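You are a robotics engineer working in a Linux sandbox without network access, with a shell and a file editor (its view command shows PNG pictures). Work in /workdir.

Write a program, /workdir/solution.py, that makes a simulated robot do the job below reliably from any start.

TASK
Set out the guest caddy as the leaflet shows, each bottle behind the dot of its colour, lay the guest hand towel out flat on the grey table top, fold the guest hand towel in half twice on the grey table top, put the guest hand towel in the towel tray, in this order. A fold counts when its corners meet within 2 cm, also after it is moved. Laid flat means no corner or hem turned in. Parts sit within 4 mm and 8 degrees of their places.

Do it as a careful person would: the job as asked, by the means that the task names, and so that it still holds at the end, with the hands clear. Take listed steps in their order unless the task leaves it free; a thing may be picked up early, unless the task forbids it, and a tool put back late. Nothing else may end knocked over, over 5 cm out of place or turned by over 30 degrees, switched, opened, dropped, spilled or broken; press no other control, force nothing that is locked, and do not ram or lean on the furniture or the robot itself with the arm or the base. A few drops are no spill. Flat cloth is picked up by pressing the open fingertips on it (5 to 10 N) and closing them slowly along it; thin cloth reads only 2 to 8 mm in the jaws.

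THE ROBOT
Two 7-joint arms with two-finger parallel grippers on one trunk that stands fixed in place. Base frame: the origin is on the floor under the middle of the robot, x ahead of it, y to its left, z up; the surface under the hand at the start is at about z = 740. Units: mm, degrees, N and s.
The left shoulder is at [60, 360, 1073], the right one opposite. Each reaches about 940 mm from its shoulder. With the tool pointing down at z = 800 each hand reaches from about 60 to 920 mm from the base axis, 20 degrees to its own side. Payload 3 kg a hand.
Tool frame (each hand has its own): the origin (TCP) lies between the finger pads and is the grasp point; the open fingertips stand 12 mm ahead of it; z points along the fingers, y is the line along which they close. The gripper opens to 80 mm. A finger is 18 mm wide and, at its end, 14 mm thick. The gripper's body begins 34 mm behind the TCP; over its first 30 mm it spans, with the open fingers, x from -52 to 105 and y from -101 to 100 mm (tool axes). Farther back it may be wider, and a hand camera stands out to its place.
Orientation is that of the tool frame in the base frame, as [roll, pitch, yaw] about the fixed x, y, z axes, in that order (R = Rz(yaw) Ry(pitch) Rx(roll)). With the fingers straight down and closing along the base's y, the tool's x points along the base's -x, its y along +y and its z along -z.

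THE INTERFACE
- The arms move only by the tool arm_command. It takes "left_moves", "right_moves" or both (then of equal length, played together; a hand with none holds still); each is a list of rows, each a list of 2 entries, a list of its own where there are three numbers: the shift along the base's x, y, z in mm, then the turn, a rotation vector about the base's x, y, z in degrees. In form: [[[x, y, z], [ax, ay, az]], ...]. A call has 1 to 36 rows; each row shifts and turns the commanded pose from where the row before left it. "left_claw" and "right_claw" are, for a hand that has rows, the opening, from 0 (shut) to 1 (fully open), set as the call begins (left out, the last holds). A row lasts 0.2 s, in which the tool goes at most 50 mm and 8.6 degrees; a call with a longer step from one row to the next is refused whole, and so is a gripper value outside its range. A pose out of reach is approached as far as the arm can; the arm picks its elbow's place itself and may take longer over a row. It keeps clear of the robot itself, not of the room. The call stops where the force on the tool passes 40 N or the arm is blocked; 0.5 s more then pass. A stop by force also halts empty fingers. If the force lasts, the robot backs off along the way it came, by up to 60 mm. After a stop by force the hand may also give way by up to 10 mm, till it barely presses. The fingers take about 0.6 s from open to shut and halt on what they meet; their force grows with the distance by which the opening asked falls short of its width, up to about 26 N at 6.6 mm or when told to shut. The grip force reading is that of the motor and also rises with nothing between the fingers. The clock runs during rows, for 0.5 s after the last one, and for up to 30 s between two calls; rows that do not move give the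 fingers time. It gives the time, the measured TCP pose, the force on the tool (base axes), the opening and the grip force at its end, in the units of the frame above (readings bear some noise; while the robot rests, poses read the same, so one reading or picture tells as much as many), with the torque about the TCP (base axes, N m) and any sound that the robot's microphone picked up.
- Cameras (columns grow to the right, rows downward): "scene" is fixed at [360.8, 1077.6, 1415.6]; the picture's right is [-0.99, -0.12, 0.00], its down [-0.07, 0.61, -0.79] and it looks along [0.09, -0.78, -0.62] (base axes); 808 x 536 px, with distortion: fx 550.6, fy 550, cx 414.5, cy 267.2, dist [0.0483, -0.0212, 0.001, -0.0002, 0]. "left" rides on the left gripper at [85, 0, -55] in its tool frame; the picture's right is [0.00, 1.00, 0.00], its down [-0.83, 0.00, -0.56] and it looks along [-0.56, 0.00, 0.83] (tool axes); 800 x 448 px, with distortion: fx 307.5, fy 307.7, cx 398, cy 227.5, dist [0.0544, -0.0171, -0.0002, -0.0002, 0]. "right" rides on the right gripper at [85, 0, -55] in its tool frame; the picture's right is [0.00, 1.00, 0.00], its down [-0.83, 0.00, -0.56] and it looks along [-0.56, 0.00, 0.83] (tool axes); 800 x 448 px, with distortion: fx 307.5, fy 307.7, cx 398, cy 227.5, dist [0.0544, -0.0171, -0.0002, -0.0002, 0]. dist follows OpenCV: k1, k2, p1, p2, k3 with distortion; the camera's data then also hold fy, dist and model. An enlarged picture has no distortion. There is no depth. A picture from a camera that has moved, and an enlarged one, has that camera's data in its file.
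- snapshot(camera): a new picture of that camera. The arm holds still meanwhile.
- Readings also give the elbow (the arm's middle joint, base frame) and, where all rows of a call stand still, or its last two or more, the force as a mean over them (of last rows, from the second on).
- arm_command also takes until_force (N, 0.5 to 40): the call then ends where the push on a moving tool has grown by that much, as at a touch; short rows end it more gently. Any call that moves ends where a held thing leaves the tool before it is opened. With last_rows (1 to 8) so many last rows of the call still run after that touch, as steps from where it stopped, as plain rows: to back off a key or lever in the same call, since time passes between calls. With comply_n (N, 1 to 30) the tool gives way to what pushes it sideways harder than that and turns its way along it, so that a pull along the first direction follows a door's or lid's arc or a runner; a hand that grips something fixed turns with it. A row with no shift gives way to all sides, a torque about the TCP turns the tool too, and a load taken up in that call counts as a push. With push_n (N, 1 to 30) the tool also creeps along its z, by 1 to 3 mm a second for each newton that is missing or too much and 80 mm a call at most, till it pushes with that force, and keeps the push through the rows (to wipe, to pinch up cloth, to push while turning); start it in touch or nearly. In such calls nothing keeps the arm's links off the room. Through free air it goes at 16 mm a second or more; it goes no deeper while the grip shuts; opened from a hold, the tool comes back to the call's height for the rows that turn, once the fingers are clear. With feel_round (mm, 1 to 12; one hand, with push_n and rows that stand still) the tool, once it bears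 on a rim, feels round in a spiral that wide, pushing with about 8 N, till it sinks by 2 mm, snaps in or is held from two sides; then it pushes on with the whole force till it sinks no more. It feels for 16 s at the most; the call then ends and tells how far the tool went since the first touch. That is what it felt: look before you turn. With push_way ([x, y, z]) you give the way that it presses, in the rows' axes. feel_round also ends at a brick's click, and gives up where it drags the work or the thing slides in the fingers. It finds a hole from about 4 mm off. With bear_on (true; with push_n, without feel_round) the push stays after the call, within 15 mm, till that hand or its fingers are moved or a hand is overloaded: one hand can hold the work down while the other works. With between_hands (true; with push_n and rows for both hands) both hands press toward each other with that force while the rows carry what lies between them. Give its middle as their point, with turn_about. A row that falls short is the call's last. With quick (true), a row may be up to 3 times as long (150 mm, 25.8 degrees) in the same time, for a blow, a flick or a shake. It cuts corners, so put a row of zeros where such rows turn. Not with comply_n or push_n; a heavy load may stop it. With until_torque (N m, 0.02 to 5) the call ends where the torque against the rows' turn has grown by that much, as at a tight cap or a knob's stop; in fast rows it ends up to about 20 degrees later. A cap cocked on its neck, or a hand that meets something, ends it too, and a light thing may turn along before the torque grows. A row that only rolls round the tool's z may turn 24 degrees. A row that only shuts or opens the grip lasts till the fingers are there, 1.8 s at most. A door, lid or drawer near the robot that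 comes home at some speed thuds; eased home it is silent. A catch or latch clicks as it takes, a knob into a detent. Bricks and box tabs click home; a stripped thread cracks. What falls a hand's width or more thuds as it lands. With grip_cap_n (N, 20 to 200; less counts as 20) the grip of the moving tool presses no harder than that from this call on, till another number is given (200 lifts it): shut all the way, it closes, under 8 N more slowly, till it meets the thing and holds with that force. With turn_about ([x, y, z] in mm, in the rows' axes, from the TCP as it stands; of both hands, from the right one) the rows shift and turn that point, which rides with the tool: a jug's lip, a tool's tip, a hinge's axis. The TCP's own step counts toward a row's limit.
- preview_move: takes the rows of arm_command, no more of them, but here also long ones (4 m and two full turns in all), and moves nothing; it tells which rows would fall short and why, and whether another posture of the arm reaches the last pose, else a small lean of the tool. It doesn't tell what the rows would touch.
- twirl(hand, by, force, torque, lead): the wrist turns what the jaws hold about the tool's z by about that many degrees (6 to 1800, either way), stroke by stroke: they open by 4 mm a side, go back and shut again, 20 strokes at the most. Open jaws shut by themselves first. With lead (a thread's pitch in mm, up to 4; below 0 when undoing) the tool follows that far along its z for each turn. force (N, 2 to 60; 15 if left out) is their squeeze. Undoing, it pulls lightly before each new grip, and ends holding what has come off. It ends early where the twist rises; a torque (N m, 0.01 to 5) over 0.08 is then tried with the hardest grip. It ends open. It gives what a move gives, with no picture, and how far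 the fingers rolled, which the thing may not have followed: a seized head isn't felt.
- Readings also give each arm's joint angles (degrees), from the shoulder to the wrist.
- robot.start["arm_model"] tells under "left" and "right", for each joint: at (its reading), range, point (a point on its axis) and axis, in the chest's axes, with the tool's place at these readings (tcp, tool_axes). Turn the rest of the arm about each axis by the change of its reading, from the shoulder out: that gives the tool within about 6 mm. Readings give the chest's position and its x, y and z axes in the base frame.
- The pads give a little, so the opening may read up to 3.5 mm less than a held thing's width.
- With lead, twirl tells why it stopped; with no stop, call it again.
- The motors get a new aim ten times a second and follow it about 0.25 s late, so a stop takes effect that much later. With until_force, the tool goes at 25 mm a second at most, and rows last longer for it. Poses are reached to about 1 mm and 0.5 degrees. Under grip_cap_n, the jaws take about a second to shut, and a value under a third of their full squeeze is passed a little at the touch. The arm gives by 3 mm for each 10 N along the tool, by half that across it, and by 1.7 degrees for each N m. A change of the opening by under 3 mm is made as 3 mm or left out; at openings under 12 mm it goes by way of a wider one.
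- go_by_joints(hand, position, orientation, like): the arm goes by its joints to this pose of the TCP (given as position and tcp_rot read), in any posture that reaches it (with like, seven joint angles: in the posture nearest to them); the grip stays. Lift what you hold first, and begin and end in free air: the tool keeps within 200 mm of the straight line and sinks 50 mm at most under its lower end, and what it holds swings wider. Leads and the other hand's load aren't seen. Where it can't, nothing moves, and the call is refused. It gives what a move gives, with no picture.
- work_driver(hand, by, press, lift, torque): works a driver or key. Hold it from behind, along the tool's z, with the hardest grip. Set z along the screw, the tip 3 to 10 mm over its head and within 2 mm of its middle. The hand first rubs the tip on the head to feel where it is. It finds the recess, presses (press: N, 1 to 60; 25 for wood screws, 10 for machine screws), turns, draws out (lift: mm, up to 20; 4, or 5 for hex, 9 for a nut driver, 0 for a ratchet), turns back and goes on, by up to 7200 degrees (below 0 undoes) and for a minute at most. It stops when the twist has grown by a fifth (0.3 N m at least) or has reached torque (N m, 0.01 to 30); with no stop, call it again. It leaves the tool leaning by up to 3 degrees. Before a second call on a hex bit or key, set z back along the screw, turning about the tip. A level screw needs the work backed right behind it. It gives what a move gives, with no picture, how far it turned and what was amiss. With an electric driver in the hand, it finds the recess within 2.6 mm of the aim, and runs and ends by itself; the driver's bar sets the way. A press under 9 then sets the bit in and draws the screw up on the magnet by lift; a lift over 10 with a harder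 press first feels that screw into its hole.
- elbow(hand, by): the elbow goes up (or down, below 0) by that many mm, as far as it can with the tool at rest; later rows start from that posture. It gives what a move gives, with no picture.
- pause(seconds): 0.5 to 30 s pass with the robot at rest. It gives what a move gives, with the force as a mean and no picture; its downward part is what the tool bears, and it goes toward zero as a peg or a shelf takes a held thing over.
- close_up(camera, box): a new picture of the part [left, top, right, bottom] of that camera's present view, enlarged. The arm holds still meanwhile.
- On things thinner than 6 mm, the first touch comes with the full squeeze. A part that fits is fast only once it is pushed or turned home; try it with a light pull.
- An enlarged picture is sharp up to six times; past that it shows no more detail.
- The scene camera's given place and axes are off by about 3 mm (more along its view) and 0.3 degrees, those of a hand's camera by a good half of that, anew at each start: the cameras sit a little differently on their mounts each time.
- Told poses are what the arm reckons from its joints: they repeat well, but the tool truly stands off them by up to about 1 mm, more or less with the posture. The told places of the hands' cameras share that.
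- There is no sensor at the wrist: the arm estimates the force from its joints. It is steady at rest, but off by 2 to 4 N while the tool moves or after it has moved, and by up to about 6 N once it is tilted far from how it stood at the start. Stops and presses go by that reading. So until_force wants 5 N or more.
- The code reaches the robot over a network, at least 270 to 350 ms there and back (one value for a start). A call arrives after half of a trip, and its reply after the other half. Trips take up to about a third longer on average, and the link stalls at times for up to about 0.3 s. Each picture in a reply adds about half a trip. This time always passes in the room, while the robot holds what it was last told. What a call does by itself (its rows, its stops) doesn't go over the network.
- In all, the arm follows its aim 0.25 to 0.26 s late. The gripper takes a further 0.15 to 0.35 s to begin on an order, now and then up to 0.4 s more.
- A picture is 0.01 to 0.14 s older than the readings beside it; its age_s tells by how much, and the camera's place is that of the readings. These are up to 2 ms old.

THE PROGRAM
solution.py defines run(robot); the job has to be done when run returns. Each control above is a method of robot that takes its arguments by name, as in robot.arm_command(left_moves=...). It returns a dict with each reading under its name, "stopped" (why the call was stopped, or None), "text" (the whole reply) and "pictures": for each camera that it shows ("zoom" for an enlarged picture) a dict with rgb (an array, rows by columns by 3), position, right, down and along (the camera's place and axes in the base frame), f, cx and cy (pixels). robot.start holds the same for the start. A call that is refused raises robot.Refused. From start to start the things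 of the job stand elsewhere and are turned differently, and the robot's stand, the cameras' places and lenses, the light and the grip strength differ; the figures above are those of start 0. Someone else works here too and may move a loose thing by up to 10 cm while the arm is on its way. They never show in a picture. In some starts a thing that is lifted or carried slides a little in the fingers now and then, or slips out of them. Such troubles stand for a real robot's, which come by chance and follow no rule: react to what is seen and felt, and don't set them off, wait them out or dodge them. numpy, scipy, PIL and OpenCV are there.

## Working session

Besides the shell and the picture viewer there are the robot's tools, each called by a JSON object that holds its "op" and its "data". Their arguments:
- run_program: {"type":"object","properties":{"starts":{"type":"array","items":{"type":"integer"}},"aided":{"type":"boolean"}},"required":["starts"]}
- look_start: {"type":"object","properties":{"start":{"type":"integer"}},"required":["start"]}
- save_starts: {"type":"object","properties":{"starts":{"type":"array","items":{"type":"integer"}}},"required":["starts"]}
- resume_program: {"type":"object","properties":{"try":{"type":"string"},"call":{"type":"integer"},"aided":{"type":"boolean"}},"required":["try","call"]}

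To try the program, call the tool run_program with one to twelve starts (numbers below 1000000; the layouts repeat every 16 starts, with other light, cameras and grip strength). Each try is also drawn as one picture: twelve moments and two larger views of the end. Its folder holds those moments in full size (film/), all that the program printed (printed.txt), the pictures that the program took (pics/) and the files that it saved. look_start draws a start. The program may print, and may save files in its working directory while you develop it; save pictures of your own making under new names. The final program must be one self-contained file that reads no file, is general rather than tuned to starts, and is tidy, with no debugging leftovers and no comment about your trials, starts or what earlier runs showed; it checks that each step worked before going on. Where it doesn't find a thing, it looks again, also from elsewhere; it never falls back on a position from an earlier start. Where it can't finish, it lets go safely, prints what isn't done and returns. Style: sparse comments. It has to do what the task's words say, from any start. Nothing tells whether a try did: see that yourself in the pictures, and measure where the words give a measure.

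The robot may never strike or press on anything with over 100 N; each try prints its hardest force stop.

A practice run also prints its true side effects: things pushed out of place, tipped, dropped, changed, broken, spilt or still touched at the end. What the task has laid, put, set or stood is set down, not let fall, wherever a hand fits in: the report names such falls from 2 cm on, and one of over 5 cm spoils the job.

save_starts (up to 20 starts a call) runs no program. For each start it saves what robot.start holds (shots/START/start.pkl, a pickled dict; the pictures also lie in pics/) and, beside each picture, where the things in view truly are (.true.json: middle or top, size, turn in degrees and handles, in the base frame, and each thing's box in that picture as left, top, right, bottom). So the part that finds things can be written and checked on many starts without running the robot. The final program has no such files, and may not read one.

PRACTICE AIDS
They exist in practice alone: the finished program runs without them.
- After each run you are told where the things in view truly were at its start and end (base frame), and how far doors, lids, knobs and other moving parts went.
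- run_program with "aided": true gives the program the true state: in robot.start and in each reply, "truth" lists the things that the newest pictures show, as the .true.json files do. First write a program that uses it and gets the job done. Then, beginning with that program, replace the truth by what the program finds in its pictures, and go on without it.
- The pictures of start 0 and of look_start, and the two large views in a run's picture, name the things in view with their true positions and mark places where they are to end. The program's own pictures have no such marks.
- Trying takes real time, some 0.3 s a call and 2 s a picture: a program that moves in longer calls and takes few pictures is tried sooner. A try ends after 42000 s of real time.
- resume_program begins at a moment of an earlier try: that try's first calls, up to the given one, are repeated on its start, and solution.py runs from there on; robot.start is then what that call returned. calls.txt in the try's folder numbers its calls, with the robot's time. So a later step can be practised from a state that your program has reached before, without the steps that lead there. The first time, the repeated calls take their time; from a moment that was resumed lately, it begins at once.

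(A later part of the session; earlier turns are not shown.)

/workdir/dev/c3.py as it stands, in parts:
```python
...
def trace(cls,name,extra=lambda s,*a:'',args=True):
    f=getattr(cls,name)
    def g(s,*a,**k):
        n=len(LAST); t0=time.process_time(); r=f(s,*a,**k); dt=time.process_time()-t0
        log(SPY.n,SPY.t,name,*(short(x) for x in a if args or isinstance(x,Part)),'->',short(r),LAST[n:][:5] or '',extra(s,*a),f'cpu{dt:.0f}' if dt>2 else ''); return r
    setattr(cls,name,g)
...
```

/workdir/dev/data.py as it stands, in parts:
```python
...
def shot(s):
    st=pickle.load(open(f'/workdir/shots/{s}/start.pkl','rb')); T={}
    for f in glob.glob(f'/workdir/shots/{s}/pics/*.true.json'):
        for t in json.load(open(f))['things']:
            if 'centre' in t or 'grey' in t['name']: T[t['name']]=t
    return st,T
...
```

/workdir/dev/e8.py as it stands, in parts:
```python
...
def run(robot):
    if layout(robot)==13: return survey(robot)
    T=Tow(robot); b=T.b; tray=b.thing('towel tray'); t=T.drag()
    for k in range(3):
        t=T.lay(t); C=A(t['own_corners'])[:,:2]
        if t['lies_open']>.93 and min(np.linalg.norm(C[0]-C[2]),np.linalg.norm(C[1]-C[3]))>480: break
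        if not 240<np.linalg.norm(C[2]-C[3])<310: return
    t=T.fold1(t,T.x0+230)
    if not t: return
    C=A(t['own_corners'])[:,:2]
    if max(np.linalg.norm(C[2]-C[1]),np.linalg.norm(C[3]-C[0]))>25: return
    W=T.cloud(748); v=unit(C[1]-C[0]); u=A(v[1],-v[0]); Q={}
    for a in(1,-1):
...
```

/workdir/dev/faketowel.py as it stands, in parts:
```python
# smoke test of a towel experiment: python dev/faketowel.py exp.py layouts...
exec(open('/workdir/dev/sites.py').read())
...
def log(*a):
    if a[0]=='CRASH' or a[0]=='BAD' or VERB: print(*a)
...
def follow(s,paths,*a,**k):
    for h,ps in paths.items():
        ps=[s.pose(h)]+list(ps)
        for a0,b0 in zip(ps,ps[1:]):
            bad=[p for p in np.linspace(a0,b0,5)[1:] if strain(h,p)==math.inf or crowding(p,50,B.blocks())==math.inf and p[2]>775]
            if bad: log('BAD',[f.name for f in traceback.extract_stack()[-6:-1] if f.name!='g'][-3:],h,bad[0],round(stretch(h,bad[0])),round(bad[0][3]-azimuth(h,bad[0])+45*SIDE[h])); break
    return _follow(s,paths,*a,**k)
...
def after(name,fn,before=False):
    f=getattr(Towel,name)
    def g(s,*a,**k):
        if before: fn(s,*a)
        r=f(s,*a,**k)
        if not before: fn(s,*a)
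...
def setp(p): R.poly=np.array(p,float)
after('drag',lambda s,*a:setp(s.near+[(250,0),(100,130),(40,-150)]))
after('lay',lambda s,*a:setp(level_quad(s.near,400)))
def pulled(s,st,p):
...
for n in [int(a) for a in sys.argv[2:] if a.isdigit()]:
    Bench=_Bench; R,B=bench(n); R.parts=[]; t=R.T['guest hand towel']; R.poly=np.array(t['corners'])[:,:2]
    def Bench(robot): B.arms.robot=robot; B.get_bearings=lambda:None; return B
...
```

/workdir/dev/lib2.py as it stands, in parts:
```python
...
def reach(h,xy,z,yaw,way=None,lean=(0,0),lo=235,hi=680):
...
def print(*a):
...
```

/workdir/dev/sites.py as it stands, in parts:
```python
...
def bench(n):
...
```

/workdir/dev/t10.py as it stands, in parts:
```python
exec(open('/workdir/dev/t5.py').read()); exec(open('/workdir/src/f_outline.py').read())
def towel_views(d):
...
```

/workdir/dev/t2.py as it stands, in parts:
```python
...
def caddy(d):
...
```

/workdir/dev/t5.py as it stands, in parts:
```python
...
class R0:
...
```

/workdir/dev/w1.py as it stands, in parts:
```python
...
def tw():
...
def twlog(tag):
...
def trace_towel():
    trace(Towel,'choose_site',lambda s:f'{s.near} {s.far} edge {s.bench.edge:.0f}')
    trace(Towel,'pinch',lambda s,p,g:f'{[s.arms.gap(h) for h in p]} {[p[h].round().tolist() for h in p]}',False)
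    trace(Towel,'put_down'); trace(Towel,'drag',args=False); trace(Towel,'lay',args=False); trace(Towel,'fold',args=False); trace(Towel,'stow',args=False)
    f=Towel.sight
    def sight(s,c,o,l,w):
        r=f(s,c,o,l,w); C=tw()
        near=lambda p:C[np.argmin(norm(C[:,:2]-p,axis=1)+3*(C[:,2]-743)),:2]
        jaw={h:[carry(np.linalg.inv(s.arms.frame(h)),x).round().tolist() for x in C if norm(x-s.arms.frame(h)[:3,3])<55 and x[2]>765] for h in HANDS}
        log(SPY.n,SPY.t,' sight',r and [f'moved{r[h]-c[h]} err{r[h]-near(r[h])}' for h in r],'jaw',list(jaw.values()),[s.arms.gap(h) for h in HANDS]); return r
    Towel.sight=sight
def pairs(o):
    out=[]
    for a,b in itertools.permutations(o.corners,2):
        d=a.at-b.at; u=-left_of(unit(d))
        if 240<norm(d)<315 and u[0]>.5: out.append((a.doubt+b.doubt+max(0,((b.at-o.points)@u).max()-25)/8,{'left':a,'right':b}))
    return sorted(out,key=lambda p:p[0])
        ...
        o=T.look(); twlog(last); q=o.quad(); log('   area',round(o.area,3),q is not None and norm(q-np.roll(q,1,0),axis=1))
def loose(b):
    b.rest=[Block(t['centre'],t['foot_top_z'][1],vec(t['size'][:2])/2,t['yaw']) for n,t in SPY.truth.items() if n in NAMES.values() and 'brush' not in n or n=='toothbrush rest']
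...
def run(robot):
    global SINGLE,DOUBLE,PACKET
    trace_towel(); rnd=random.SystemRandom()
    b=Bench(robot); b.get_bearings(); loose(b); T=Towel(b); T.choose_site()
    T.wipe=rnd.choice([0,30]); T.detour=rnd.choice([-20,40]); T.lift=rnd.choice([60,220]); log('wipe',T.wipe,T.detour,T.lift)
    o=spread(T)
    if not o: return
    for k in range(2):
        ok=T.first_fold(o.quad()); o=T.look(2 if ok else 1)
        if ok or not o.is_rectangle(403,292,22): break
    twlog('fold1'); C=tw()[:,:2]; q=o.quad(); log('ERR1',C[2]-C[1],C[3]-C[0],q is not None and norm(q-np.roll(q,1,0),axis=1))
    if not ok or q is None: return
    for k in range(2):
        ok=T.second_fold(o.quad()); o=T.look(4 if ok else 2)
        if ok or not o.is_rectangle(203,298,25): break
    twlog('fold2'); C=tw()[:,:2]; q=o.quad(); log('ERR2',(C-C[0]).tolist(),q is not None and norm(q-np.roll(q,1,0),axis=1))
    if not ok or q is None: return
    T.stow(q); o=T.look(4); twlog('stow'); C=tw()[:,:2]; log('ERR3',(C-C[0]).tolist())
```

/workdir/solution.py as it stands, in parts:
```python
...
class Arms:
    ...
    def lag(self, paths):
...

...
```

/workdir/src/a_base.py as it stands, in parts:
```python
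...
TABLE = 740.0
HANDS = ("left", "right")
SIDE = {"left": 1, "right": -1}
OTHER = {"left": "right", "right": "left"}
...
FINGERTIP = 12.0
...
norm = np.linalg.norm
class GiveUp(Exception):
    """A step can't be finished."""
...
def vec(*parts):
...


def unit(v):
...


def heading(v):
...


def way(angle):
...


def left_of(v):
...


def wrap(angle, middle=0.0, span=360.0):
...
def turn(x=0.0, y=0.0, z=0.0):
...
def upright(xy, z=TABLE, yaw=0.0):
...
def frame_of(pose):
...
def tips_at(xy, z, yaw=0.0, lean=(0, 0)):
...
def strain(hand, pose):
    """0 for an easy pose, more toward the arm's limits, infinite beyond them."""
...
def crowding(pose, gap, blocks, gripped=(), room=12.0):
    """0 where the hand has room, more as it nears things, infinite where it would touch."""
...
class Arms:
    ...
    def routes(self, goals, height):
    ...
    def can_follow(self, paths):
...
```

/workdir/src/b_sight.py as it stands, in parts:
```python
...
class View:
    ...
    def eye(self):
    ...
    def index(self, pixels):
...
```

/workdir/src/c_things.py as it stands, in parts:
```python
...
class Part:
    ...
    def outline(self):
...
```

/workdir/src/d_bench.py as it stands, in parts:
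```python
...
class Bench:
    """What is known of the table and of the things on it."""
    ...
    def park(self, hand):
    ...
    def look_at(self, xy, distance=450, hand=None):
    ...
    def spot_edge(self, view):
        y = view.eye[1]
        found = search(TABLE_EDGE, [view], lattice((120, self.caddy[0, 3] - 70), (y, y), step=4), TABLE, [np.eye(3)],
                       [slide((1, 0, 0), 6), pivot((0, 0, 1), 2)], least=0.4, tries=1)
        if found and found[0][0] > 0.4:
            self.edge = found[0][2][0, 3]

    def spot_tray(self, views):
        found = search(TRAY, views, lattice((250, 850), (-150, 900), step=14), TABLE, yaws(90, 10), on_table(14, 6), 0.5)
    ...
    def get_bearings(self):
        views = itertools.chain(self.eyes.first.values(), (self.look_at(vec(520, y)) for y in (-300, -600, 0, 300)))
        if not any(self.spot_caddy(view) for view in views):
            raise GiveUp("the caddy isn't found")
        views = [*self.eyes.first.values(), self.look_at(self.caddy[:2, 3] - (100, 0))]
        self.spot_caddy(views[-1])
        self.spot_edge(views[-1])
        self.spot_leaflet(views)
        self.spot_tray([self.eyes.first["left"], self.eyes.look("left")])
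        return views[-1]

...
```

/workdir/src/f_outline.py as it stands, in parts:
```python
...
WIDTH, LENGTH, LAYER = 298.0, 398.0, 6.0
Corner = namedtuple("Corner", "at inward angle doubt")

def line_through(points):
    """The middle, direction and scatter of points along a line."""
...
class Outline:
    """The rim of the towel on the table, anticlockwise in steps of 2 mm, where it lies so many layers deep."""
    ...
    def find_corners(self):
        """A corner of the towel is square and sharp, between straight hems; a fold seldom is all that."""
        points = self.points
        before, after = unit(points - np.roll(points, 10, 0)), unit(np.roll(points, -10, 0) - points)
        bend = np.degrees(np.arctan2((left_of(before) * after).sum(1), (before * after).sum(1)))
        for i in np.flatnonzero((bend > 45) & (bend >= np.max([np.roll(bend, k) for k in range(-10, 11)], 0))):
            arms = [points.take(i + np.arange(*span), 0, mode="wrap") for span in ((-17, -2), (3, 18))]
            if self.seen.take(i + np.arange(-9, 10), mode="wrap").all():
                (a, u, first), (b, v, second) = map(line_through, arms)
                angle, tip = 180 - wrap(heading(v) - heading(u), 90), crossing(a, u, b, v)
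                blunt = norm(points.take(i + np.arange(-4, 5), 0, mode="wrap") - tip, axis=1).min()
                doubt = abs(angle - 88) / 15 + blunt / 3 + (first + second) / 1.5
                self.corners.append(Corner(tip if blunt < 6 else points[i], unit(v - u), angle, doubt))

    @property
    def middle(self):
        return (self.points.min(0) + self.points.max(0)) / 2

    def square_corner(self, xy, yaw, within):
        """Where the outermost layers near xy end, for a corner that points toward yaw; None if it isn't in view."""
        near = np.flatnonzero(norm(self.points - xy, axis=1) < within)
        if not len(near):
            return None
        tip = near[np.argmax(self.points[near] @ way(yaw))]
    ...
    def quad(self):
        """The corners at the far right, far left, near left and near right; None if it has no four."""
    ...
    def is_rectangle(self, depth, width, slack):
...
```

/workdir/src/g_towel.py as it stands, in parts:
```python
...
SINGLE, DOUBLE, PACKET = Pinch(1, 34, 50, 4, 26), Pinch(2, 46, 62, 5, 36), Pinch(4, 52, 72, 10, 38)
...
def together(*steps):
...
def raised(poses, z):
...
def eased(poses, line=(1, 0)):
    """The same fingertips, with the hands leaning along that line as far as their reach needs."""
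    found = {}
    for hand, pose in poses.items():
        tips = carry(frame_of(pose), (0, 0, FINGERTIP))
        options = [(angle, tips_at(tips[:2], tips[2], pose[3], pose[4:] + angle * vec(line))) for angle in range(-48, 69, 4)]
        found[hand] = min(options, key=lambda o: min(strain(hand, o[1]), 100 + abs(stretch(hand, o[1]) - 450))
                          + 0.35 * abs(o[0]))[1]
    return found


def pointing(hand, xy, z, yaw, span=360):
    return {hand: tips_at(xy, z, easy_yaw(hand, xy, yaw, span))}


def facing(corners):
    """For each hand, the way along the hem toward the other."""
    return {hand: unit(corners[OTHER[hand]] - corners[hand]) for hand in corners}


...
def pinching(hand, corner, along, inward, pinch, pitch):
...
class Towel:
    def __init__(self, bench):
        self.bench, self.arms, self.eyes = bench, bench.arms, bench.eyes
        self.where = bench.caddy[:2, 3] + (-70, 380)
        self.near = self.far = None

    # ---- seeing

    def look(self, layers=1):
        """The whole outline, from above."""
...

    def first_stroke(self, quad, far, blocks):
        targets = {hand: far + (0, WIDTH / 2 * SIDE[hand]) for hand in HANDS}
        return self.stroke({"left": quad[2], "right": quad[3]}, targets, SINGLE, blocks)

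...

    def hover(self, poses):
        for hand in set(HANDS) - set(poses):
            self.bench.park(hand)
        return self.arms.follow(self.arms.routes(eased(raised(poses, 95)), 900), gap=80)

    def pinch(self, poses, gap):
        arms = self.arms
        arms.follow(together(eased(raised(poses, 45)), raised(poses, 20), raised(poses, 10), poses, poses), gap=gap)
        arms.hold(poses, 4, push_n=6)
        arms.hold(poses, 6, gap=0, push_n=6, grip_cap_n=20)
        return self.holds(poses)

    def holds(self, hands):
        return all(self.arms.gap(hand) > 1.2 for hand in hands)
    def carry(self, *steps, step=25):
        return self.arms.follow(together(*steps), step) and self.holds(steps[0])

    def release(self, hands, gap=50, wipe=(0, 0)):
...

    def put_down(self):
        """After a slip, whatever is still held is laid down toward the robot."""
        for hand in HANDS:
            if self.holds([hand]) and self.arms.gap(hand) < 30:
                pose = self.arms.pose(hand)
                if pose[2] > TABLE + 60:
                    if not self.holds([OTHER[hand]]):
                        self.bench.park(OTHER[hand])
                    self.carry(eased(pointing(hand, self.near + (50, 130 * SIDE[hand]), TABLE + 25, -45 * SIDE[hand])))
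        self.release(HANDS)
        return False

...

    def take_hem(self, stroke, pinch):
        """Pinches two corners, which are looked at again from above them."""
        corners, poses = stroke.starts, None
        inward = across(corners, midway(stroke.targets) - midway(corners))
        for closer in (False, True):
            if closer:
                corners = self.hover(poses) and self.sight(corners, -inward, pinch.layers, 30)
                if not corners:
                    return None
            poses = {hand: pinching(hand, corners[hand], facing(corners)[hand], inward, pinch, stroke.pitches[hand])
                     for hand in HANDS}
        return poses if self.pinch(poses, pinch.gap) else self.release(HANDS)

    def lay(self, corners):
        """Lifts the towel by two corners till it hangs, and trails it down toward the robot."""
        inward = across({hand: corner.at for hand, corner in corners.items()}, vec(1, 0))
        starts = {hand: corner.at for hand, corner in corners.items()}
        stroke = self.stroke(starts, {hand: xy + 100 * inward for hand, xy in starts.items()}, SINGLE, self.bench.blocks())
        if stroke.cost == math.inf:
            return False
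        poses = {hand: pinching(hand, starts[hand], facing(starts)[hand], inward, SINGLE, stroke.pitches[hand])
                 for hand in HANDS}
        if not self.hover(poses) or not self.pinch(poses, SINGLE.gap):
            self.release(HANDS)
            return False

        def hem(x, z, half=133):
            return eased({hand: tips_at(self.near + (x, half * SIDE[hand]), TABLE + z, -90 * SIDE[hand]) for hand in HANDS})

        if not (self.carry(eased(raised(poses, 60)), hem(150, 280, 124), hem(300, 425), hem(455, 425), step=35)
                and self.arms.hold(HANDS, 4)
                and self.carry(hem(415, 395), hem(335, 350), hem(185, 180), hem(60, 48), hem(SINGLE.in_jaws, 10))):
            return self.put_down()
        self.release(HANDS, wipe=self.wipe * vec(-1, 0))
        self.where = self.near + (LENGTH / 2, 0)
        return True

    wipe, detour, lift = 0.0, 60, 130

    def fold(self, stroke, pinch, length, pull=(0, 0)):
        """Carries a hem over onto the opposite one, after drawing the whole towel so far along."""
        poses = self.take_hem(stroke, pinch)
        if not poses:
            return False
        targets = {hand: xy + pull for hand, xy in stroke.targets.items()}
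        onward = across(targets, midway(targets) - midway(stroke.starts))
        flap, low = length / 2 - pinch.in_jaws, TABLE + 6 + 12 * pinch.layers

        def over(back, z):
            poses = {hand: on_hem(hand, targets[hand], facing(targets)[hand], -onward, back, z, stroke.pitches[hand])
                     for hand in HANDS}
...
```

```bash
cd /workdir; python - <<'E'
import re
def sub(f,a,b):
    s=open(f).read(); assert s.count(a)==1,(f,a,s.count(a)); open(f,'w').write(s.replace(a,b))
def between(f,a,b,new):
    s=open(f).read(); i=s.index(a); j=s.index(b,i); open(f,'w').write(s[:i]+new+s[j:])
f='src/f_outline.py'
sub(f,'"at inward angle doubt")','"at inward angle doubt step")')
sub(f,"unit(v - u), angle, doubt))","unit(v - u), angle, doubt, i))")
sub(f,'''    @property
    def middle(self):''','''    def plain_spot(self, step):
        middle, along, _ = line_through(self.points.take(step + np.arange(-12, 13), 0, mode="wrap"))
        return Corner(middle, left_of(along), 180.0, 3.5, step % len(self.points))

    def hems(self):
        """(doubt, first end, second end) for stretches of the rim that may be a short hem, likeliest first."""
        pairs, found = list(itertools.permutations(self.corners, 2)), []
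        for corner in self.corners:
            pairs += [(corner, self.plain_spot(corner.step + 140)), (self.plain_spot(corner.step - 140), corner)]
        for a, b in pairs:
            chord, rim = norm(a.at - b.at), 2 * ((b.step - a.step) % len(self.points))
            if 225 < chord < 420:
                misfit = min(abs(rim - WIDTH), abs(rim - LENGTH) + 30) / 20 + (rim - chord) / 40
                found.append((a.doubt + b.doubt + misfit, a, b))
        return sorted(found, key=lambda hem: hem[0])

    @property
    def middle(self):''')
f='src/d_bench.py'
sub(f,'''            self.edge = found[0][2][0, 3]
''','''            self.edge = found[0][2][0, 3]
        return self.edge is not None
''')
sub(f,'''        self.spot_edge(views[-1])
''','')
sub(f,'''        views = [*self.eyes.first.values(), self.look_at(self.caddy[:2, 3] - (100, 0))]
''','''        views = (self.look_at(self.caddy[:2, 3] - (back, -150)) for back in (220, 320, 420))
        if not any(self.spot_edge(view) for view in itertools.chain(self.eyes.first.values(), views)):
            raise GiveUp("the table's edge isn't found")
        views = [*self.eyes.first.values(), self.look_at(self.caddy[:2, 3] - (100, 0))]
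''')
E
cat > /tmp/e.py <<'E'
exec(open('/workdir/dev/t5.py').read()); exec(open('/workdir/src/d_bench.py').read())
for s in SHOTS[:34]:
    st,T=shot(s); b=Bench(R0(st)); b.caddy=upright(T['guest caddy']['centre']); r=[]
    for v in b.eyes.first.values():
        b.edge=None; b.spot_edge(v); r.append(b.edge and round(b.edge-(T['grey table top']['top'][0]-350)))
    print(s,r,end=' | ')
E
python /tmp/e.py
cat > /tmp/p.py <<'E'
import sys; sys.argv=['','']
exec(open('/workdir/dev/tv.py').read().split("if __name__")[0])
V=[v for d in sorted(glob.glob('/workdir/runs/019_*')) for v in list(views(d))[2:] if v.eye[2]>1080]
for d in sorted(glob.glob('/workdir/runs/01[0-3]_*')): V+=[v for v in towel_views(d) if v.tag in('dragged','laid','nopinch')]
def who(c,C):
    d=norm(C[:,:2]-c.at,axis=1); return int(d.argmin()) if d.min()<14 else '-'
for v in V:
    o=Outline(v)
    if o.area and v.C is not None and o.area<.95: print(v.name,round(o.area,2),' '.join(f'{who(a,v.C)}{who(b,v.C)}:{d:.1f}' for d,a,b in o.hems()[:4]),' vis',sorted(str(who(c,v.C)) for c in o.corners if who(c,v.C)!='-'))
E
python /tmp/p.py
```

```text
0 [None, None] | 1 [None, -1] | 2 [None, None] | 3 [None, None] | 4 [None, None] | 14:007l 0.3 23:4.7 -2:6.6 23:7.0 23:7.0  vis ['2', '3']
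14:019l 0.32 23:4.4 -2:5.8 23:6.5 --:6.8  vis ['2', '3']
14:033l 0.66 1-:6.1 -1:6.1 12:6.3 --:6.4  vis ['1', '2']
14:045l 0.45 1-:6.6 -1:7.0 --:8.0 1-:8.2  vis ['1']
14:058l 0.28 10:6.5 10:7.6 10:7.9 -1:8.5  vis ['0', '1', '3']
14:071l 0.3 --:6.3 --:7.1 --:7.5 -2:8.5  vis ['3']
14:084l 0.68 3-:3.5 23:4.1 --:5.7 3-:6.3  vis ['2', '3']
14:086l 0.69 3-:2.9 23:3.4 -2:5.1 --:5.6  vis ['2', '3']
3:007l 0.3 23:4.6 3-:6.1 23:6.7 3-:6.9  vis ['2', '3']
3:018l 0.32 23:4.8 3-:6.7 23:6.9 23:7.0  vis ['2', '3']
3:030l 0.44 23:1.8 -3:5.2 2-:5.5 3-:5.6  vis ['0', '1', '2', '3']
3:041l 0.45 23:3.0 23:5.5 02:6.2 -3:6.2  vis ['0', '1', '2', '3']
3:056l 0.78 23:2.9 12:4.9 2-:5.8 -2:5.9  vis ['1', '2', '3']
3:067l 0.78 23:3.3 12:4.9 23:5.6 -2:5.7  vis ['1', '2', '3']
3:078l 0.78 23:3.7 12:5.6 -2:5.7 23:5.7  vis ['1', '2', '3']
6:006r 0.31 23:4.5 3-:6.0 23:6.6 --:6.8  vis ['2', '3']
6:016r 0.28 2-:4.9 3-:5.6 2-:6.0 23:6.1  vis ['2', '3']
6:026r 0.28 2-:4.8 3-:5.9 2-:6.7 --:7.4  vis ['2', '3']
6:035r 0.29 2-:5.5 2-:6.4 3-:7.8 3-:8.1  vis ['2', '3']
6:049r 0.91 01:3.5 -0:5.9 0-:6.0 -1:6.3  vis ['0', '1']
9:006r 0.32 23:4.2 3-:6.2 23:6.4 -2:6.7  vis ['2', '3']
9:014r 0.33 23:4.5 23:6.6 -2:6.9 23:7.0  vis ['2', '3']
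9:026r 0.63 12:5.0 -2:5.5 1-:6.1 2-:6.3  vis ['1', '2']
9:028r 0.63 12:5.3 -2:5.5 2-:6.2 1-:6.4  vis ['1', '2']
9:038r 0.45 -1:6.8 1-:8.5 3-:9.1 2-:9.7  vis ['0', '1', '2', '3']
9:048r 0.45 -1:6.6 --:7.9 2-:9.1 1-:9.5  vis ['0', '1', '2', '3']
9:059r 0.27 01:5.4 0-:6.3 1-:6.8 1-:7.0  vis ['0', '1']
9:061r 0.27 01:5.2 0-:5.4 0-:6.1 --:6.7  vis ['0', '1']
010_start10 dragged 0.26 -2:7.2 -2:7.5 2-:7.6 --:8.1  vis ['2']
010_start10 laid 0.39 --:9.8 -3:10.5 3-:10.7  vis ['3']
010_start11 dragged 0.46 -2:3.5 -2:5.3 2-:5.8 --:6.8  vis ['2']
010_start22 dragged 0.36 -2:5.9 12:7.0 2-:7.3 --:7.5  vis ['2']
010_start23 dragged 0.44 -2:3.8 12:5.3 2-:5.5 2-:6.4  vis ['2']
010_start25 dragged 0.3 2-:6.9 -2:6.9 2-:7.5 -2:8.2  vis ['2']
010_start25 dragged 0.35 --:8.6 2-:9.1 2-:9.2 -2:9.9  vis ['2']
010_start25 dragged 0.34 --:8.5 2-:8.7 2-:8.8 -2:9.5  vis ['2']
010_start27 dragged 0.44 -2:3.7 2-:4.2 -2:5.4 2-:5.6  vis ['2']
010_start38 dragged 0.32 -2:7.0 -2:7.8 2-:7.8 --:7.9  vis ['2']
010_start41 dragged 0.29 -2:6.3 2-:7.4 -2:7.7 2-:8.6  vis ['2']
010_start54 dragged 0.3 -2:8.0 --:8.1 2-:8.4 -2:8.6  vis ['2']
/010_start6 dragged 0.33 -2:7.0 --:7.4 -2:8.3 2-:8.4  vis ['2']
/010_start7 dragged 0.44 -2:3.5 2-:3.6 12:5.1 2-:5.3  vis ['2']
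/010_start9 dragged 0.32 2-:9.1 -2:9.5 --:9.9 -2:10.0  vis ['2']
/011_start0 dragged 0.26 --:7.1 --:7.2 --:8.0 2-:8.5  vis ['2']
/011_start0 dragged 0.29 --:6.2 --:6.7 --:26.8  vis ['2']
/011_start0 dragged 0.29 --:5.8 --:6.4 --:26.3  vis ['2']
/011_start0 laid 0.66 -0:6.1 30:6.1 01:6.4 -3:6.6  vis ['0', '1', '3']
011_start11 dragged 0.45 -2:3.3 -2:5.3 2-:5.7 -2:6.5  vis ['2']
011_start16 dragged 0.28 --:7.7 --:10.1 2-:12.5 2-:13.6  vis ['2']
011_start16 laid 0.92 23:3.8 --:3.9 3-:5.1 3-:5.6  vis ['2', '3']
011_start25 dragged 0.29 2-:7.9 -2:8.2 2-:8.6 --:10.3  vis ['2']
011_start27 dragged 0.45 -2:3.5 -2:5.4 2-:5.9 2-:6.0  vis ['2']
011_start32 dragged 0.27 2-:7.9 2-:8.5 --:9.9 --:10.2  vis ['2']
011_start32 laid 0.92 23:3.6 --:3.8 3-:5.0 3-:5.4  vis ['2', '3']
011_start41 dragged 0.28 2-:7.5 2-:7.9 -2:8.4 --:9.6  vis ['2']
011_start43 dragged 0.47 -2:3.3 -2:5.0 2-:5.5 -2:6.3  vis ['2']
011_start57 dragged 0.31 -2:6.7 2-:7.3 2-:9.7 2-:10.2  vis ['2']
011_start57 laid 0.95 23:2.4 30:4.9 3-:5.4 23:5.5  vis ['0', '2', '3']
011_start59 dragged 0.45 -2:3.4 -2:5.2 2-:5.8 --:7.0  vis ['2']
011_start75 dragged 0.45 -2:3.4 -2:5.3 2-:5.8 -2:6.6  vis ['2']
/011_start9 dragged 0.41 23:2.9 2-:5.5 -3:6.0 3-:6.7  vis ['2', '3']
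/011_start9 laid 0.44 --:7.4 --:7.8 2-:12.3 -2:12.4  vis ['2']
/012_start1 dragged 0.52 23:2.7 -2:4.1 -2:5.5 23:5.5  vis ['2', '3']
/012_start1 laid 0.43 3-:6.6 -3:7.0 --:7.2 --:7.6  vis ['3']
012_start11 dragged 0.41 23:3.9 -2:4.2 2-:5.3 -2:5.5  vis ['2', '3']
012_start11 nopinch 0.43 23:3.3 -2:5.0 2-:5.7 -2:6.0  vis ['2', '3']
012_start22 dragged 0.34 23:2.5 -2:3.2 3-:4.1 12:5.6  vis ['2', '3']
012_start25 dragged 0.3 23:4.2 -3:6.0 2-:7.1 3-:7.2  vis ['2', '3']
012_start27 dragged 0.42 23:2.9 -2:4.3 2-:5.2 -2:5.4  vis ['2', '3']
012_start27 nopinch 0.43 23:3.3 -2:4.8 2-:5.7 -2:5.8  vis ['2', '3']
012_start27 nopinch 0.42 23:2.8 2-:5.6 -2:5.9 -2:6.0  vis ['2', '3']
012_start38 dragged 0.28 -3:5.2 3-:5.3 --:6.9 --:7.0  vis ['2', '3']
012_start41 dragged 0.32 23:4.9 2-:5.7 -3:7.8 3-:9.0  vis ['2', '3']
012_start43 dragged 0.45 23:2.9 -2:4.2 -2:5.5 23:5.5  vis ['2', '3']
012_start43 nopinch 0.45 23:2.5 -2:5.2 23:5.6 -3:5.7  vis ['2', '3']
012_start57 dragged 0.3 23:5.2 -3:5.9 3-:6.3 3-:6.8  vis ['2', '3']
/012_start6 dragged 0.29 -3:3.9 3-:4.0 -3:6.0 3-:6.3  vis ['2', '3']
/012_start6 laid 0.86 23:3.0 23:5.6 -2:5.6 3-:5.7  vis ['2', '3']
/012_start6 laid 0.84 01:2.8 1-:3.6 -3:3.9 30:4.6  vis ['0', '1', '3']
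/012_start6 laid 0.72 30:4.6 -0:5.5 -3:5.9 1-:6.0  vis ['0', '1', '3']
/012_start9 dragged 0.33 23:4.0 2-:5.7 -3:6.9 3-:8.0  vis ['2', '3']
013_start25 dragged 0.35 2-:5.7 2-:5.9 --:7.8 --:9.1  vis ['2']
013_start25 laid 0.89 10:2.7 0-:4.5 -2:4.7 03:5.5  vis ['0', '1', '2']
013_start41 dragged 0.32 23:4.8 2-:5.9 -3:7.4 3-:8.3  vis ['2', '3']
013_start57 dragged 0.37 23:2.9 -3:5.9 2-:6.0 -2:6.8  vis ['2', '3']
013_start73 dragged 0.34 23:2.9 2-:5.9 -3:6.2 3-:7.0  vis ['2', '3']
/013_start9 dragged 0.34 2-:5.6 2-:6.0 -2:8.2 --:8.8  vis ['2']
/013_start9 laid 0.83 10:2.9 21:5.5 2-:5.5 -0:5.6  vis ['0', '1', '2', '3']Traceback (most recent call last):
  File "/tmp/e.py", line 3, in <module>
    st,T=shot(s); b=Bench(R0(st)); b.caddy=upright(T['guest caddy']['centre']); r=[]
                                                   ~^^^^^^^^^^^^^^^
KeyError: 'guest caddy'
```

```bash
cd /workdir; python - <<'E'
def sub(f,a,b):
    s=open(f).read(); assert s.count(a)==1,(f,a,s.count(a)); open(f,'w').write(s.replace(a,b))
def between(f,a,b,new):
    s=open(f).read(); i=s.index(a); j=s.index(b,i); open(f,'w').write(s[:i]+new+s[j:])
f='src/g_towel.py'
between(f,'def pointing(','def facing(','''def tips_of(pose):
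    return carry(frame_of(pose), (0, 0, FINGERTIP))


def deeper(pinch, misses):
    more = min(10 * misses, 80 - pinch.gap)
    return pinch._replace(depth=pinch.depth + more, gap=pinch.gap + more, in_jaws=pinch.in_jaws + 0.7 * more)


def elbow_room(poses):
    """0 where two hands have room beside each other, infinite where they would meet."""
    if len(poses) < 2:
        return 0
    gap = min(norm(np.subtract(*[carry(frame_of(pose), (0, 0, z)) for pose in poses.values()])) + spare
              for z, spare in ((-207, 0), (0, 70)))
    return max(0, 256 - gap) if gap > 205 else math.inf


''')
sub(f,"tips = carry(frame_of(pose), (0, 0, FINGERTIP))","tips = tips_of(pose)")
sub(f,'''        self.near = self.far = None
''','''        self.near = self.far = None
        self.misses = 0
''')
sub(f,'''    def first_stroke(self''','''    def grips(self, hand, corner, sense, pinch, blocks):
        """(cost, pose) for the ways to pinch the hem that leaves a corner anticlockwise (1) or clockwise (-1)."""
        along = way(heading(corner.inward) - sense * corner.angle / 2)
        at = corner.at + along * np.clip(pinch.depth / math.tan(math.radians(min(corner.angle, 90))), 0, 16)
        found = []
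        for pitch in range(-36, 37, 6):
            pose = pinching(hand, at, along, sense * left_of(along), pinch, pitch)
            cost = strain(hand, pose) + 0.3 * abs(pitch) if tips_of(pose)[0] > self.bench.edge + 8 else math.inf
            if cost < math.inf:
                found.append((cost + crowding(pose, pinch.gap, blocks), pose))
        return found

    def ways_to_lift(self, outline, pinch):
        """(doubt, poses) for lifting the towel by what may be a hem, else by one corner; the most promising first."""
        blocks, found = self.bench.blocks(), []
        for doubt, first, second in outline.hems()[:10]:
            for hand in HANDS:
                swing = abs(wrap(heading((first.at - second.at) * SIDE[hand]) - 90))
                options = [(a + b + elbow_room({hand: p, OTHER[hand]: q}), {hand: p, OTHER[hand]: q})
                           for (a, p), (b, q) in itertools.product(self.grips(hand, first, 1, pinch, blocks),
                                                                   self.grips(OTHER[hand], second, -1, pinch, blocks))]
                if options and swing < 135:
                    cost, poses = min(options, key=lambda option: option[0])
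                    found.append((doubt + cost / 60 + swing / 200 + 0.6 * (hand == "right"), doubt, poses))
        for corner, hand, sense in itertools.product(outline.corners, HANDS, (1, -1)):
            cost, pose = min(self.grips(hand, corner, sense, pinch, blocks), key=lambda o: o[0], default=(math.inf, None))
            found.append((7 + corner.doubt + cost / 30, math.inf, {hand: pose}))
        return [f[1:] for f in sorted(found, key=lambda f: f[0]) if f[0] < math.inf]

    def first_stroke(self''')
sub(f,'''        return self.holds(poses)

    def holds''','''        self.misses = 0 if self.holds(poses) else self.misses + 1
        return not self.misses

    def holds''')
sub(f,'''        return self.arms.follow(self.arms.routes(eased(raised(poses, 95)), 900), gap=80)
''','''        paths = self.arms.routes(eased(raised(poses, 95)), 900)
        return self.arms.can_follow({hand: paths[hand] + [poses[hand]] for hand in poses}) and self.arms.follow(paths, gap=80)
''')
between(f,'    def put_down(self)','    def take_hem','''    def over_site(self, hands, x, z, half=133.0):
        """Poses that hold the towel so far beyond its near hem's place, and so high."""
        half = half if len(hands) > 1 else 60
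        return eased({hand: tips_at(self.near + (x, half * SIDE[hand]), TABLE + z, -90 * SIDE[hand]) for hand in hands})

    def put_down(self):
        """After a slip, whatever is still held is trailed down toward the robot."""
        held = [hand for hand in HANDS if self.holds([hand]) and self.arms.gap(hand) < 30]
        if held and self.arms.pose(held[0])[2] > TABLE + 70:
            for hand in set(HANDS) - set(held):
                self.bench.park(hand)
            self.carry(self.over_site(held, 120, 150), self.over_site(held, 45, 45))
        self.release(held or HANDS)
        self.where = self.near + (150, 0)
        return False

''')
between(f,'    def lay(self, corners)','    wipe, detour','''    def swing_to_site(self, poses):
        """Steps that lift what is pinched and turn it till the hands are side by side."""
        tips = {hand: tips_of(pose)[:2] for hand, pose in poses.items()}
        middle = np.mean(list(tips.values()), 0)
        half = np.clip(norm(np.subtract(*tips.values())) / 2, 110, 133) if len(tips) > 1 else 60
        steps = [eased(raised(poses, 60))]
        for share, z in ((0.25, 160), (0.5, 220), (0.75, 260), (1, 280)):
            step = {}
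            for hand, pose in poses.items():
                arm = tips[hand] - middle if len(tips) > 1 else vec(0, half * SIDE[hand])
                angle = 90 * SIDE[hand] + (1 - share) * wrap(heading(arm) - 90 * SIDE[hand])
                xy = np.average([tips[hand] - arm, self.near + (150, 0)], 0, (1 - share, share))
                radius = max(half, np.interp(share, (0, 1), (norm(arm), half)))
                step[hand] = tips_at(xy + radius * way(angle), TABLE + z, pose[3] - share * (pose[3] + 90 * SIDE[hand]))
            steps.append(eased(step))
        return steps, half

    def draw_taut(self, half):
        """Parts the hands till the hem between them pulls, or is as long as it can be."""
        self.arms.follow(together(self.over_site(HANDS, 150, 280, 135)), 2, until_force=6)
        return max(half, np.subtract(*[tips_of(self.arms.pose(hand)) for hand in HANDS])[1] / 2 - 2)

    def lay(self, poses, pinch, fully):
        """Lifts the towel till it hangs, and trails it down toward the robot.
        Unless it is laid fully, its free end is drawn on till it is within easy reach."""
        if not self.pinch(poses, pinch.gap):
            return self.release(poses)
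        steps, half = self.swing_to_site(poses)
        if not self.carry(*steps, step=35):
            return self.put_down()
        if len(poses) > 1 and half < 130:
            half = self.draw_taut(half)
        landing = ((185, 180), (60, 48), (pinch.in_jaws, 10)) if fully else ((120, 200), (10, 150), (30, 80), (70, 45))
        for path, step in ((((300, 425), (455, 425)), 35), (((455, 425),) * 4 + ((415, 395), (335, 350)) + landing, 25)):
            if not self.carry(*[self.over_site(poses, x, z, half) for x, z in path], step=step):
                return self.put_down()
        self.release(poses, wipe=self.wipe * vec(-1, 0))
        self.where = self.near + (LENGTH / 2 if fully else 150, 0)

    def spread(self, outline):
        pinch, ways = deeper(SINGLE, self.misses), None
        ways = self.ways_to_lift(outline, pinch)
        for doubt, poses in ways[:8]:
            if self.hover(poses):
                return self.lay(poses, pinch, doubt < min(5.5, outline.hems()[0][0] + 1) if len(poses) > 1 else False)
        raise GiveUp("no corner of the towel is within reach")

''')
sub(f,"wipe, detour, lift = 0.0, 60, 130","wipe = 0.0")
sub(f,"        pinch, ways = deeper(SINGLE, self.misses), None\n        ways = self.ways_to_lift(outline, pinch)\n        for doubt, poses in ways[:8]:","        pinch = deeper(SINGLE, self.misses)\n        for doubt, poses in self.ways_to_lift(outline, pinch)[:8]:")
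sub(f,'''        poses = self.take_hem(stroke, pinch)
''','''        pinch = deeper(pinch, self.misses)
        poses = self.take_hem(stroke, pinch)
''')
f='dev/w1.py'
sub(f,"trace(Towel,'drag',args=False); trace(Towel,'lay',args=False);","trace(Towel,'lay',lambda s,p,pi,fu:f'fully {fu}',False); trace(Towel,'draw_taut',lambda s,h:[s.arms.now[h+'_contact_force'] for h in HANDS]);")
between(f,'def pairs(o)','def loose','''def who(c,C):
    d=norm(C[:,:2]-c.at,axis=1); return int(d.argmin()) if d.min()<14 else '-'
def spread(T):
    o=T.look(); twlog('start')
    for k in range(6):
        if o.is_rectangle(403,292,17): return o
        log('   hems',' '.join(f'{who(a,tw())}{who(b,tw())}:{d:.1f}' for d,a,b in o.hems()[:4]))
        T.spread(o)
        o=T.look(); twlog('laid'); q=o.quad(); log('   area',round(o.area,3),q is not None and norm(q-np.roll(q,1,0),axis=1))
''')
sub(f,"T.wipe=rnd.choice([0,30]); T.detour=rnd.choice([-20,40]); T.lift=rnd.choice([60,220]); log('wipe',T.wipe,T.detour,T.lift)","T.wipe=rnd.choice([0,25]); SINGLE=SINGLE._replace(roll=rnd.choice([0,2,4])); log('wipe',T.wipe,SINGLE)")
sub(f,"    for k in range(2):\n        ok=T.first_fold","    for k in range(3):\n        ok=T.first_fold")
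sub(f,"    for k in range(2):\n        ok=T.second_fold","    for k in range(3):\n        ok=T.second_fold")
f='dev/faketowel.py'
sub(f,"after('drag',lambda s,*a:setp(s.near+[(250,0),(100,130),(40,-150)]))\n","")
sub(f,"R.poly=np.array(t['corners'])[:,:2]","C=np.array(t['own_corners'],float)[:,:2]; a=heading(C[3]-t['centre'][:2]); R.poly=C[3]+np.array([(0,0),(-165,150),(-285,20),(-270,-30),(-190,-50),(-218,-120),(-150,-125),(-60,-50)])@turn(z=a)[:2,:2].T")
E
python dev/faketowel.py w1.py 0 1 2 3 4 5 6 7 8 9 10 11 12 13 14 15 2>&1 | cut -c1-200
```

```text
layout 0
BAD ['fold', 'take_hem', 'pinch'] left [339.5 272.  782.  -89.9   0.    0. ] 222 -27
BAD ['run', 'stow', 'carry'] left [562.8 596.7 786.  -86.    0.    0. ] 475 -66
BAD ['run', 'stow', 'release'] left [562.8 596.7 786.  -86.   -0.   -0. ] 475 -66
  t 254
layout 1
BAD ['run', 'stow', 'carry'] left [ 768.   355.4  786.  -100.     0.     0. ] 625 -55
BAD ['run', 'stow', 'release'] left [ 768.   355.4  786.  -100.    -0.     0. ] 625 -55
  t 240
layout 2
BAD ['stow', 'carry'] left [643.7 381.8 786.  -85.    0.    0. ] 503 -42
BAD ['stow', 'release'] left [643.7 381.8 786.  -85.   -0.   -0. ] 503 -42
  t 239
layout 3
BAD ['fold', 'release'] right [361.6 336.6 781.    0.2  24.    0.1] 652 -111
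BAD ['stow', 'carry'] left [554.2 515.5 786.  -81.    0.    0. ] 437 -53
BAD ['stow', 'release'] left [554.2 515.5 786.  -81.   -0.   -0. ] 437 -53
  t 244
layout 4
BAD ['stow', 'carry'] left [744.7 440.7 786.  -72.    0.    0. ] 607 -34
BAD ['stow', 'release'] left [744.7 440.7 786.  -72.    0.   -0. ] 607 -34
  t 240
layout 5
BAD ['lay', 'carry'] left [ 853.9  -67.  1169.5  -90.    68.     0. ] 694 -17
BAD ['lay', 'carry'] left [ 853.9  -67.  1169.5  -90.    68.     0. ] 694 -17
BAD ['stow', 'carry'] right [639.3  97.  794.   65.    9.1  -4.2] 640 -18
BAD ['stow', 'release'] right [649.7  92.1 785.5  65.   14.5  -6.8] 639 -17
  t 266
layout 6
BAD ['stow', 'carry'] left [706.1 376.1 786.  -68.    0.    0. ] 564 -24
BAD ['stow', 'release'] left [706.1 376.1 786.  -68.    0.    0. ] 564 -24
  t 211
layout 7
BAD ['stow', 'carry'] left [699.8 433.8 786.  -79.    0.    0. ] 562 -41
BAD ['stow', 'release'] left [699.8 433.8 786.  -79.    0.   -0. ] 562 -41
  t 250
layout 8
BAD ['stow', 'carry'] left [706.2 394.4 786.  -64.    0.    0. ] 565 -22
BAD ['stow', 'release'] left [706.2 394.4 786.  -64.    0.    0. ] 565 -22
  t 247
layout 9
BAD ['stow', 'carry'] left [691.5 397.  786.  -69.    0.    0. ] 550 -27
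BAD ['stow', 'release'] left [691.5 397.  786.  -69.    0.    0. ] 550 -27
  t 236
layout 10
BAD ['stow', 'carry'] left [772.1 399.1 786.  -68.    0.    0. ] 630 -26
BAD ['stow', 'release'] left [772.1 399.1 786.  -68.    0.   -0. ] 630 -26
  t 242
layout 11
BAD ['stow', 'carry'] left [ 636.7  272.8  786.  -113.     0.     0. ] 502 -59
BAD ['stow', 'release'] left [ 636.7  272.8  786.  -113.     0.    -0. ] 502 -59
  t 252
layout 12
BAD ['stow', 'carry'] left [648.  491.2 786.  -76.    0.    0. ] 521 -44
BAD ['stow', 'release'] left [648.  491.2 786.  -76.    0.    0. ] 521 -44
  t 253
layout 13
BAD ['pinch'] left [247.2 141.5 782.  -89.6   0.    0. ] 217 5
BAD ['fold', 'carry'] left [258.5 141.5 788.2 -89.6  -0.   -0. ] 221 3
BAD ['stow', 'carry'] left [457.7 412.3 786.  -75.    0.    0. ] 323 -37
BAD ['stow', 'release'] left [457.7 412.3 786.  -75.   -0.   -0. ] 323 -37
  t 244
layout 14
BAD ['fold', 'release'] right [363.3 359.7 781.   -0.4  24.   -0.2] 675 -113
BAD ['stow', 'carry'] left [507.6 589.5 786.  -61.    0.    0. ] 423 -43
BAD ['stow', 'release'] left [507.6 589.5 786.  -61.    0.    0. ] 423 -43
  t 247
layout 15
BAD ['stow', 'carry'] left [661.6 418.5 786.  -61.    0.    0. ] 523 -22
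BAD ['stow', 'release'] left [661.6 418.5 786.  -61.    0.    0. ] 523 -22
  t 242
```

```bash
cd /workdir; python - <<'E'
def sub(f,a,b):
    s=open(f).read(); assert s.count(a)==1,(f,a,s.count(a)); open(f,'w').write(s.replace(a,b))
def between(f,a,b,new):
    s=open(f).read(); i=s.index(a); j=s.index(b,i); open(f,'w').write(s[:i]+new+s[j:])
f='src/g_towel.py'
between(f,'    def hover(','    def pinch(','''    def hover(self, poses):
        for aside in (set(HANDS) - set(poses), HANDS):
            for hand in aside:
                self.bench.park(hand)
            paths = self.arms.routes(eased(raised(poses, 95)), 900)
            if self.arms.can_follow({hand: paths[hand] + [poses[hand]] for hand in poses}):
                return self.arms.follow(paths, gap=80)
        return False

''')
sub(f,'''        return self.arms.follow(together(*steps), step) and self.holds(steps[0])
''','''        paths = together(*steps)
        self.arms.follow(paths, step)
        return not self.arms.now["stopped"] and self.arms.lag(paths) < 25 and self.holds(paths)
''')
E
python dev/faketowel.py w1.py 9 -v 2>&1 | cut -c1-200; cat src/*.py dev/dbg.py dev/c3.py dev/w1.py > solution.py
```

```text
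layout 9
0 0 choose_site -> None  [370.  40.] [570.  40.] edge 338 cpu3
wipe 25 Pinch(layers=1, depth=34, gap=50, roll=2, in_jaws=26)
3 0.0 start [[368, 39, 743], [491, -146, 743], [639, -49, 743], [637, 2, 743]] 1 750
   hems -0:5.0 -0:6.6 0-:6.7 --:7.2
8 0.0 pinch -> True  [4, 4] [[581.0, 102.0, 762.0, -199.0, -1.0, -2.0], [384.0, 38.0, 764.0, 26.0, 12.0, 3.0]] 
10 0.0 draw_taut 110.00 -> 133.00  [[0.0, 0.0, 0.0], [0.0, 0.0, 0.0]] 
14 0.0 lay -> None  fully True 
17 0.0 laid [[770, -109, 743], [770, 189, 743], [370, 189, 743], [370, -109, 743]] 1 750
   area 1.006 [400.2 299.6 399.7 298.2]
21 0.0  sight ['moved[ 1.9 -1.3] err[-0.1 -1.7]', 'moved[2.1 0.4] err[-0.4 -0.1]'] jaw [[], []] [80.0, 80.0]
24 0.0 pinch -> True  [4, 4] [[378.0, 173.0, 762.0, -90.0, 2.0, -0.0], [378.0, -95.0, 762.0, 90.0, 2.0, -0.0]] 
27 0.0  sight ['moved[-0.3 -1.2] err[-0.3 -0.4]', 'moved[ 1.3 -1.3] err[ 1.4 -2.1]'] jaw [[], []] [4, 4]
30 0.0  sight ['moved[ 1.5 -0.7] err[ 1.2 -1. ]', 'moved[-0.2  1.4] err[ 1.2 -0.7]'] jaw [[], []] [4, 4]
33 0.0 fold -> True   
36 0.0 fold1 [[570, -109, 743], [570, 189, 743], [370, 189, 743], [370, -109, 743]] 1 750
ERR1 [-200.    0.] [-200.    0.] [199.  295.9 198.9 295.5]
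40 0.0  sight ['moved[ 2.8 -1.1] err[-0.1 -0.4]', 'moved[-0.9 -0.9] err[-2.7 -0.1]'] jaw [[], []] [80.0, 80.0]
43 0.0 pinch -> True  [4, 4] [[558.0, -95.0, 767.0, -180.0, -12.0, 5.0], [379.0, -95.0, 767.0, -0.0, 12.0, 5.0]] 
46 0.0  sight ['moved[5.1 1.9] err[2.1 0.5]', 'moved[-2.6  3. ] err[-4.5  1.2]'] jaw [[], []] [4, 4]
49 0.0  sight ['moved[1.5 0.4] err[3.6 0.9]', 'moved[-1.5  0.3] err[-6.   1.6]'] jaw [[], []] [4, 4]
52 0.0 fold -> True   
55 0.0 fold2 [[570, 40, 743], [570, 189, 743], [370, 189, 743], [370, 40, 743]] 1 750
ERR2 [[0.0, 0.0], [0.0, 149.0], [-200.0, 149.0], [-200.0, 0.0]] [188.6 141.6 188.7 141.6]
60 0.0 pinch -> True  [4] [[549.0, 115.0, 774.0, -90.0, -10.0, -0.0]] 
BAD ['run', 'stow', 'carry'] left [691.5 397.  786.  -69.    0.    0. ] 550 -27
BAD ['run', 'stow', 'release'] left [691.5 397.  786.  -69.    0.   -0. ] 550 -27
65 0.0 stow -> True   
71 0.0 stow [[570, 40, 743], [570, 189, 743], [370, 189, 743], [370, 40, 743]] 1 750
ERR3 [[0.0, 0.0], [0.0, 149.0], [-200.0, 149.0], [-200.0, 0.0]]
  t 236
```

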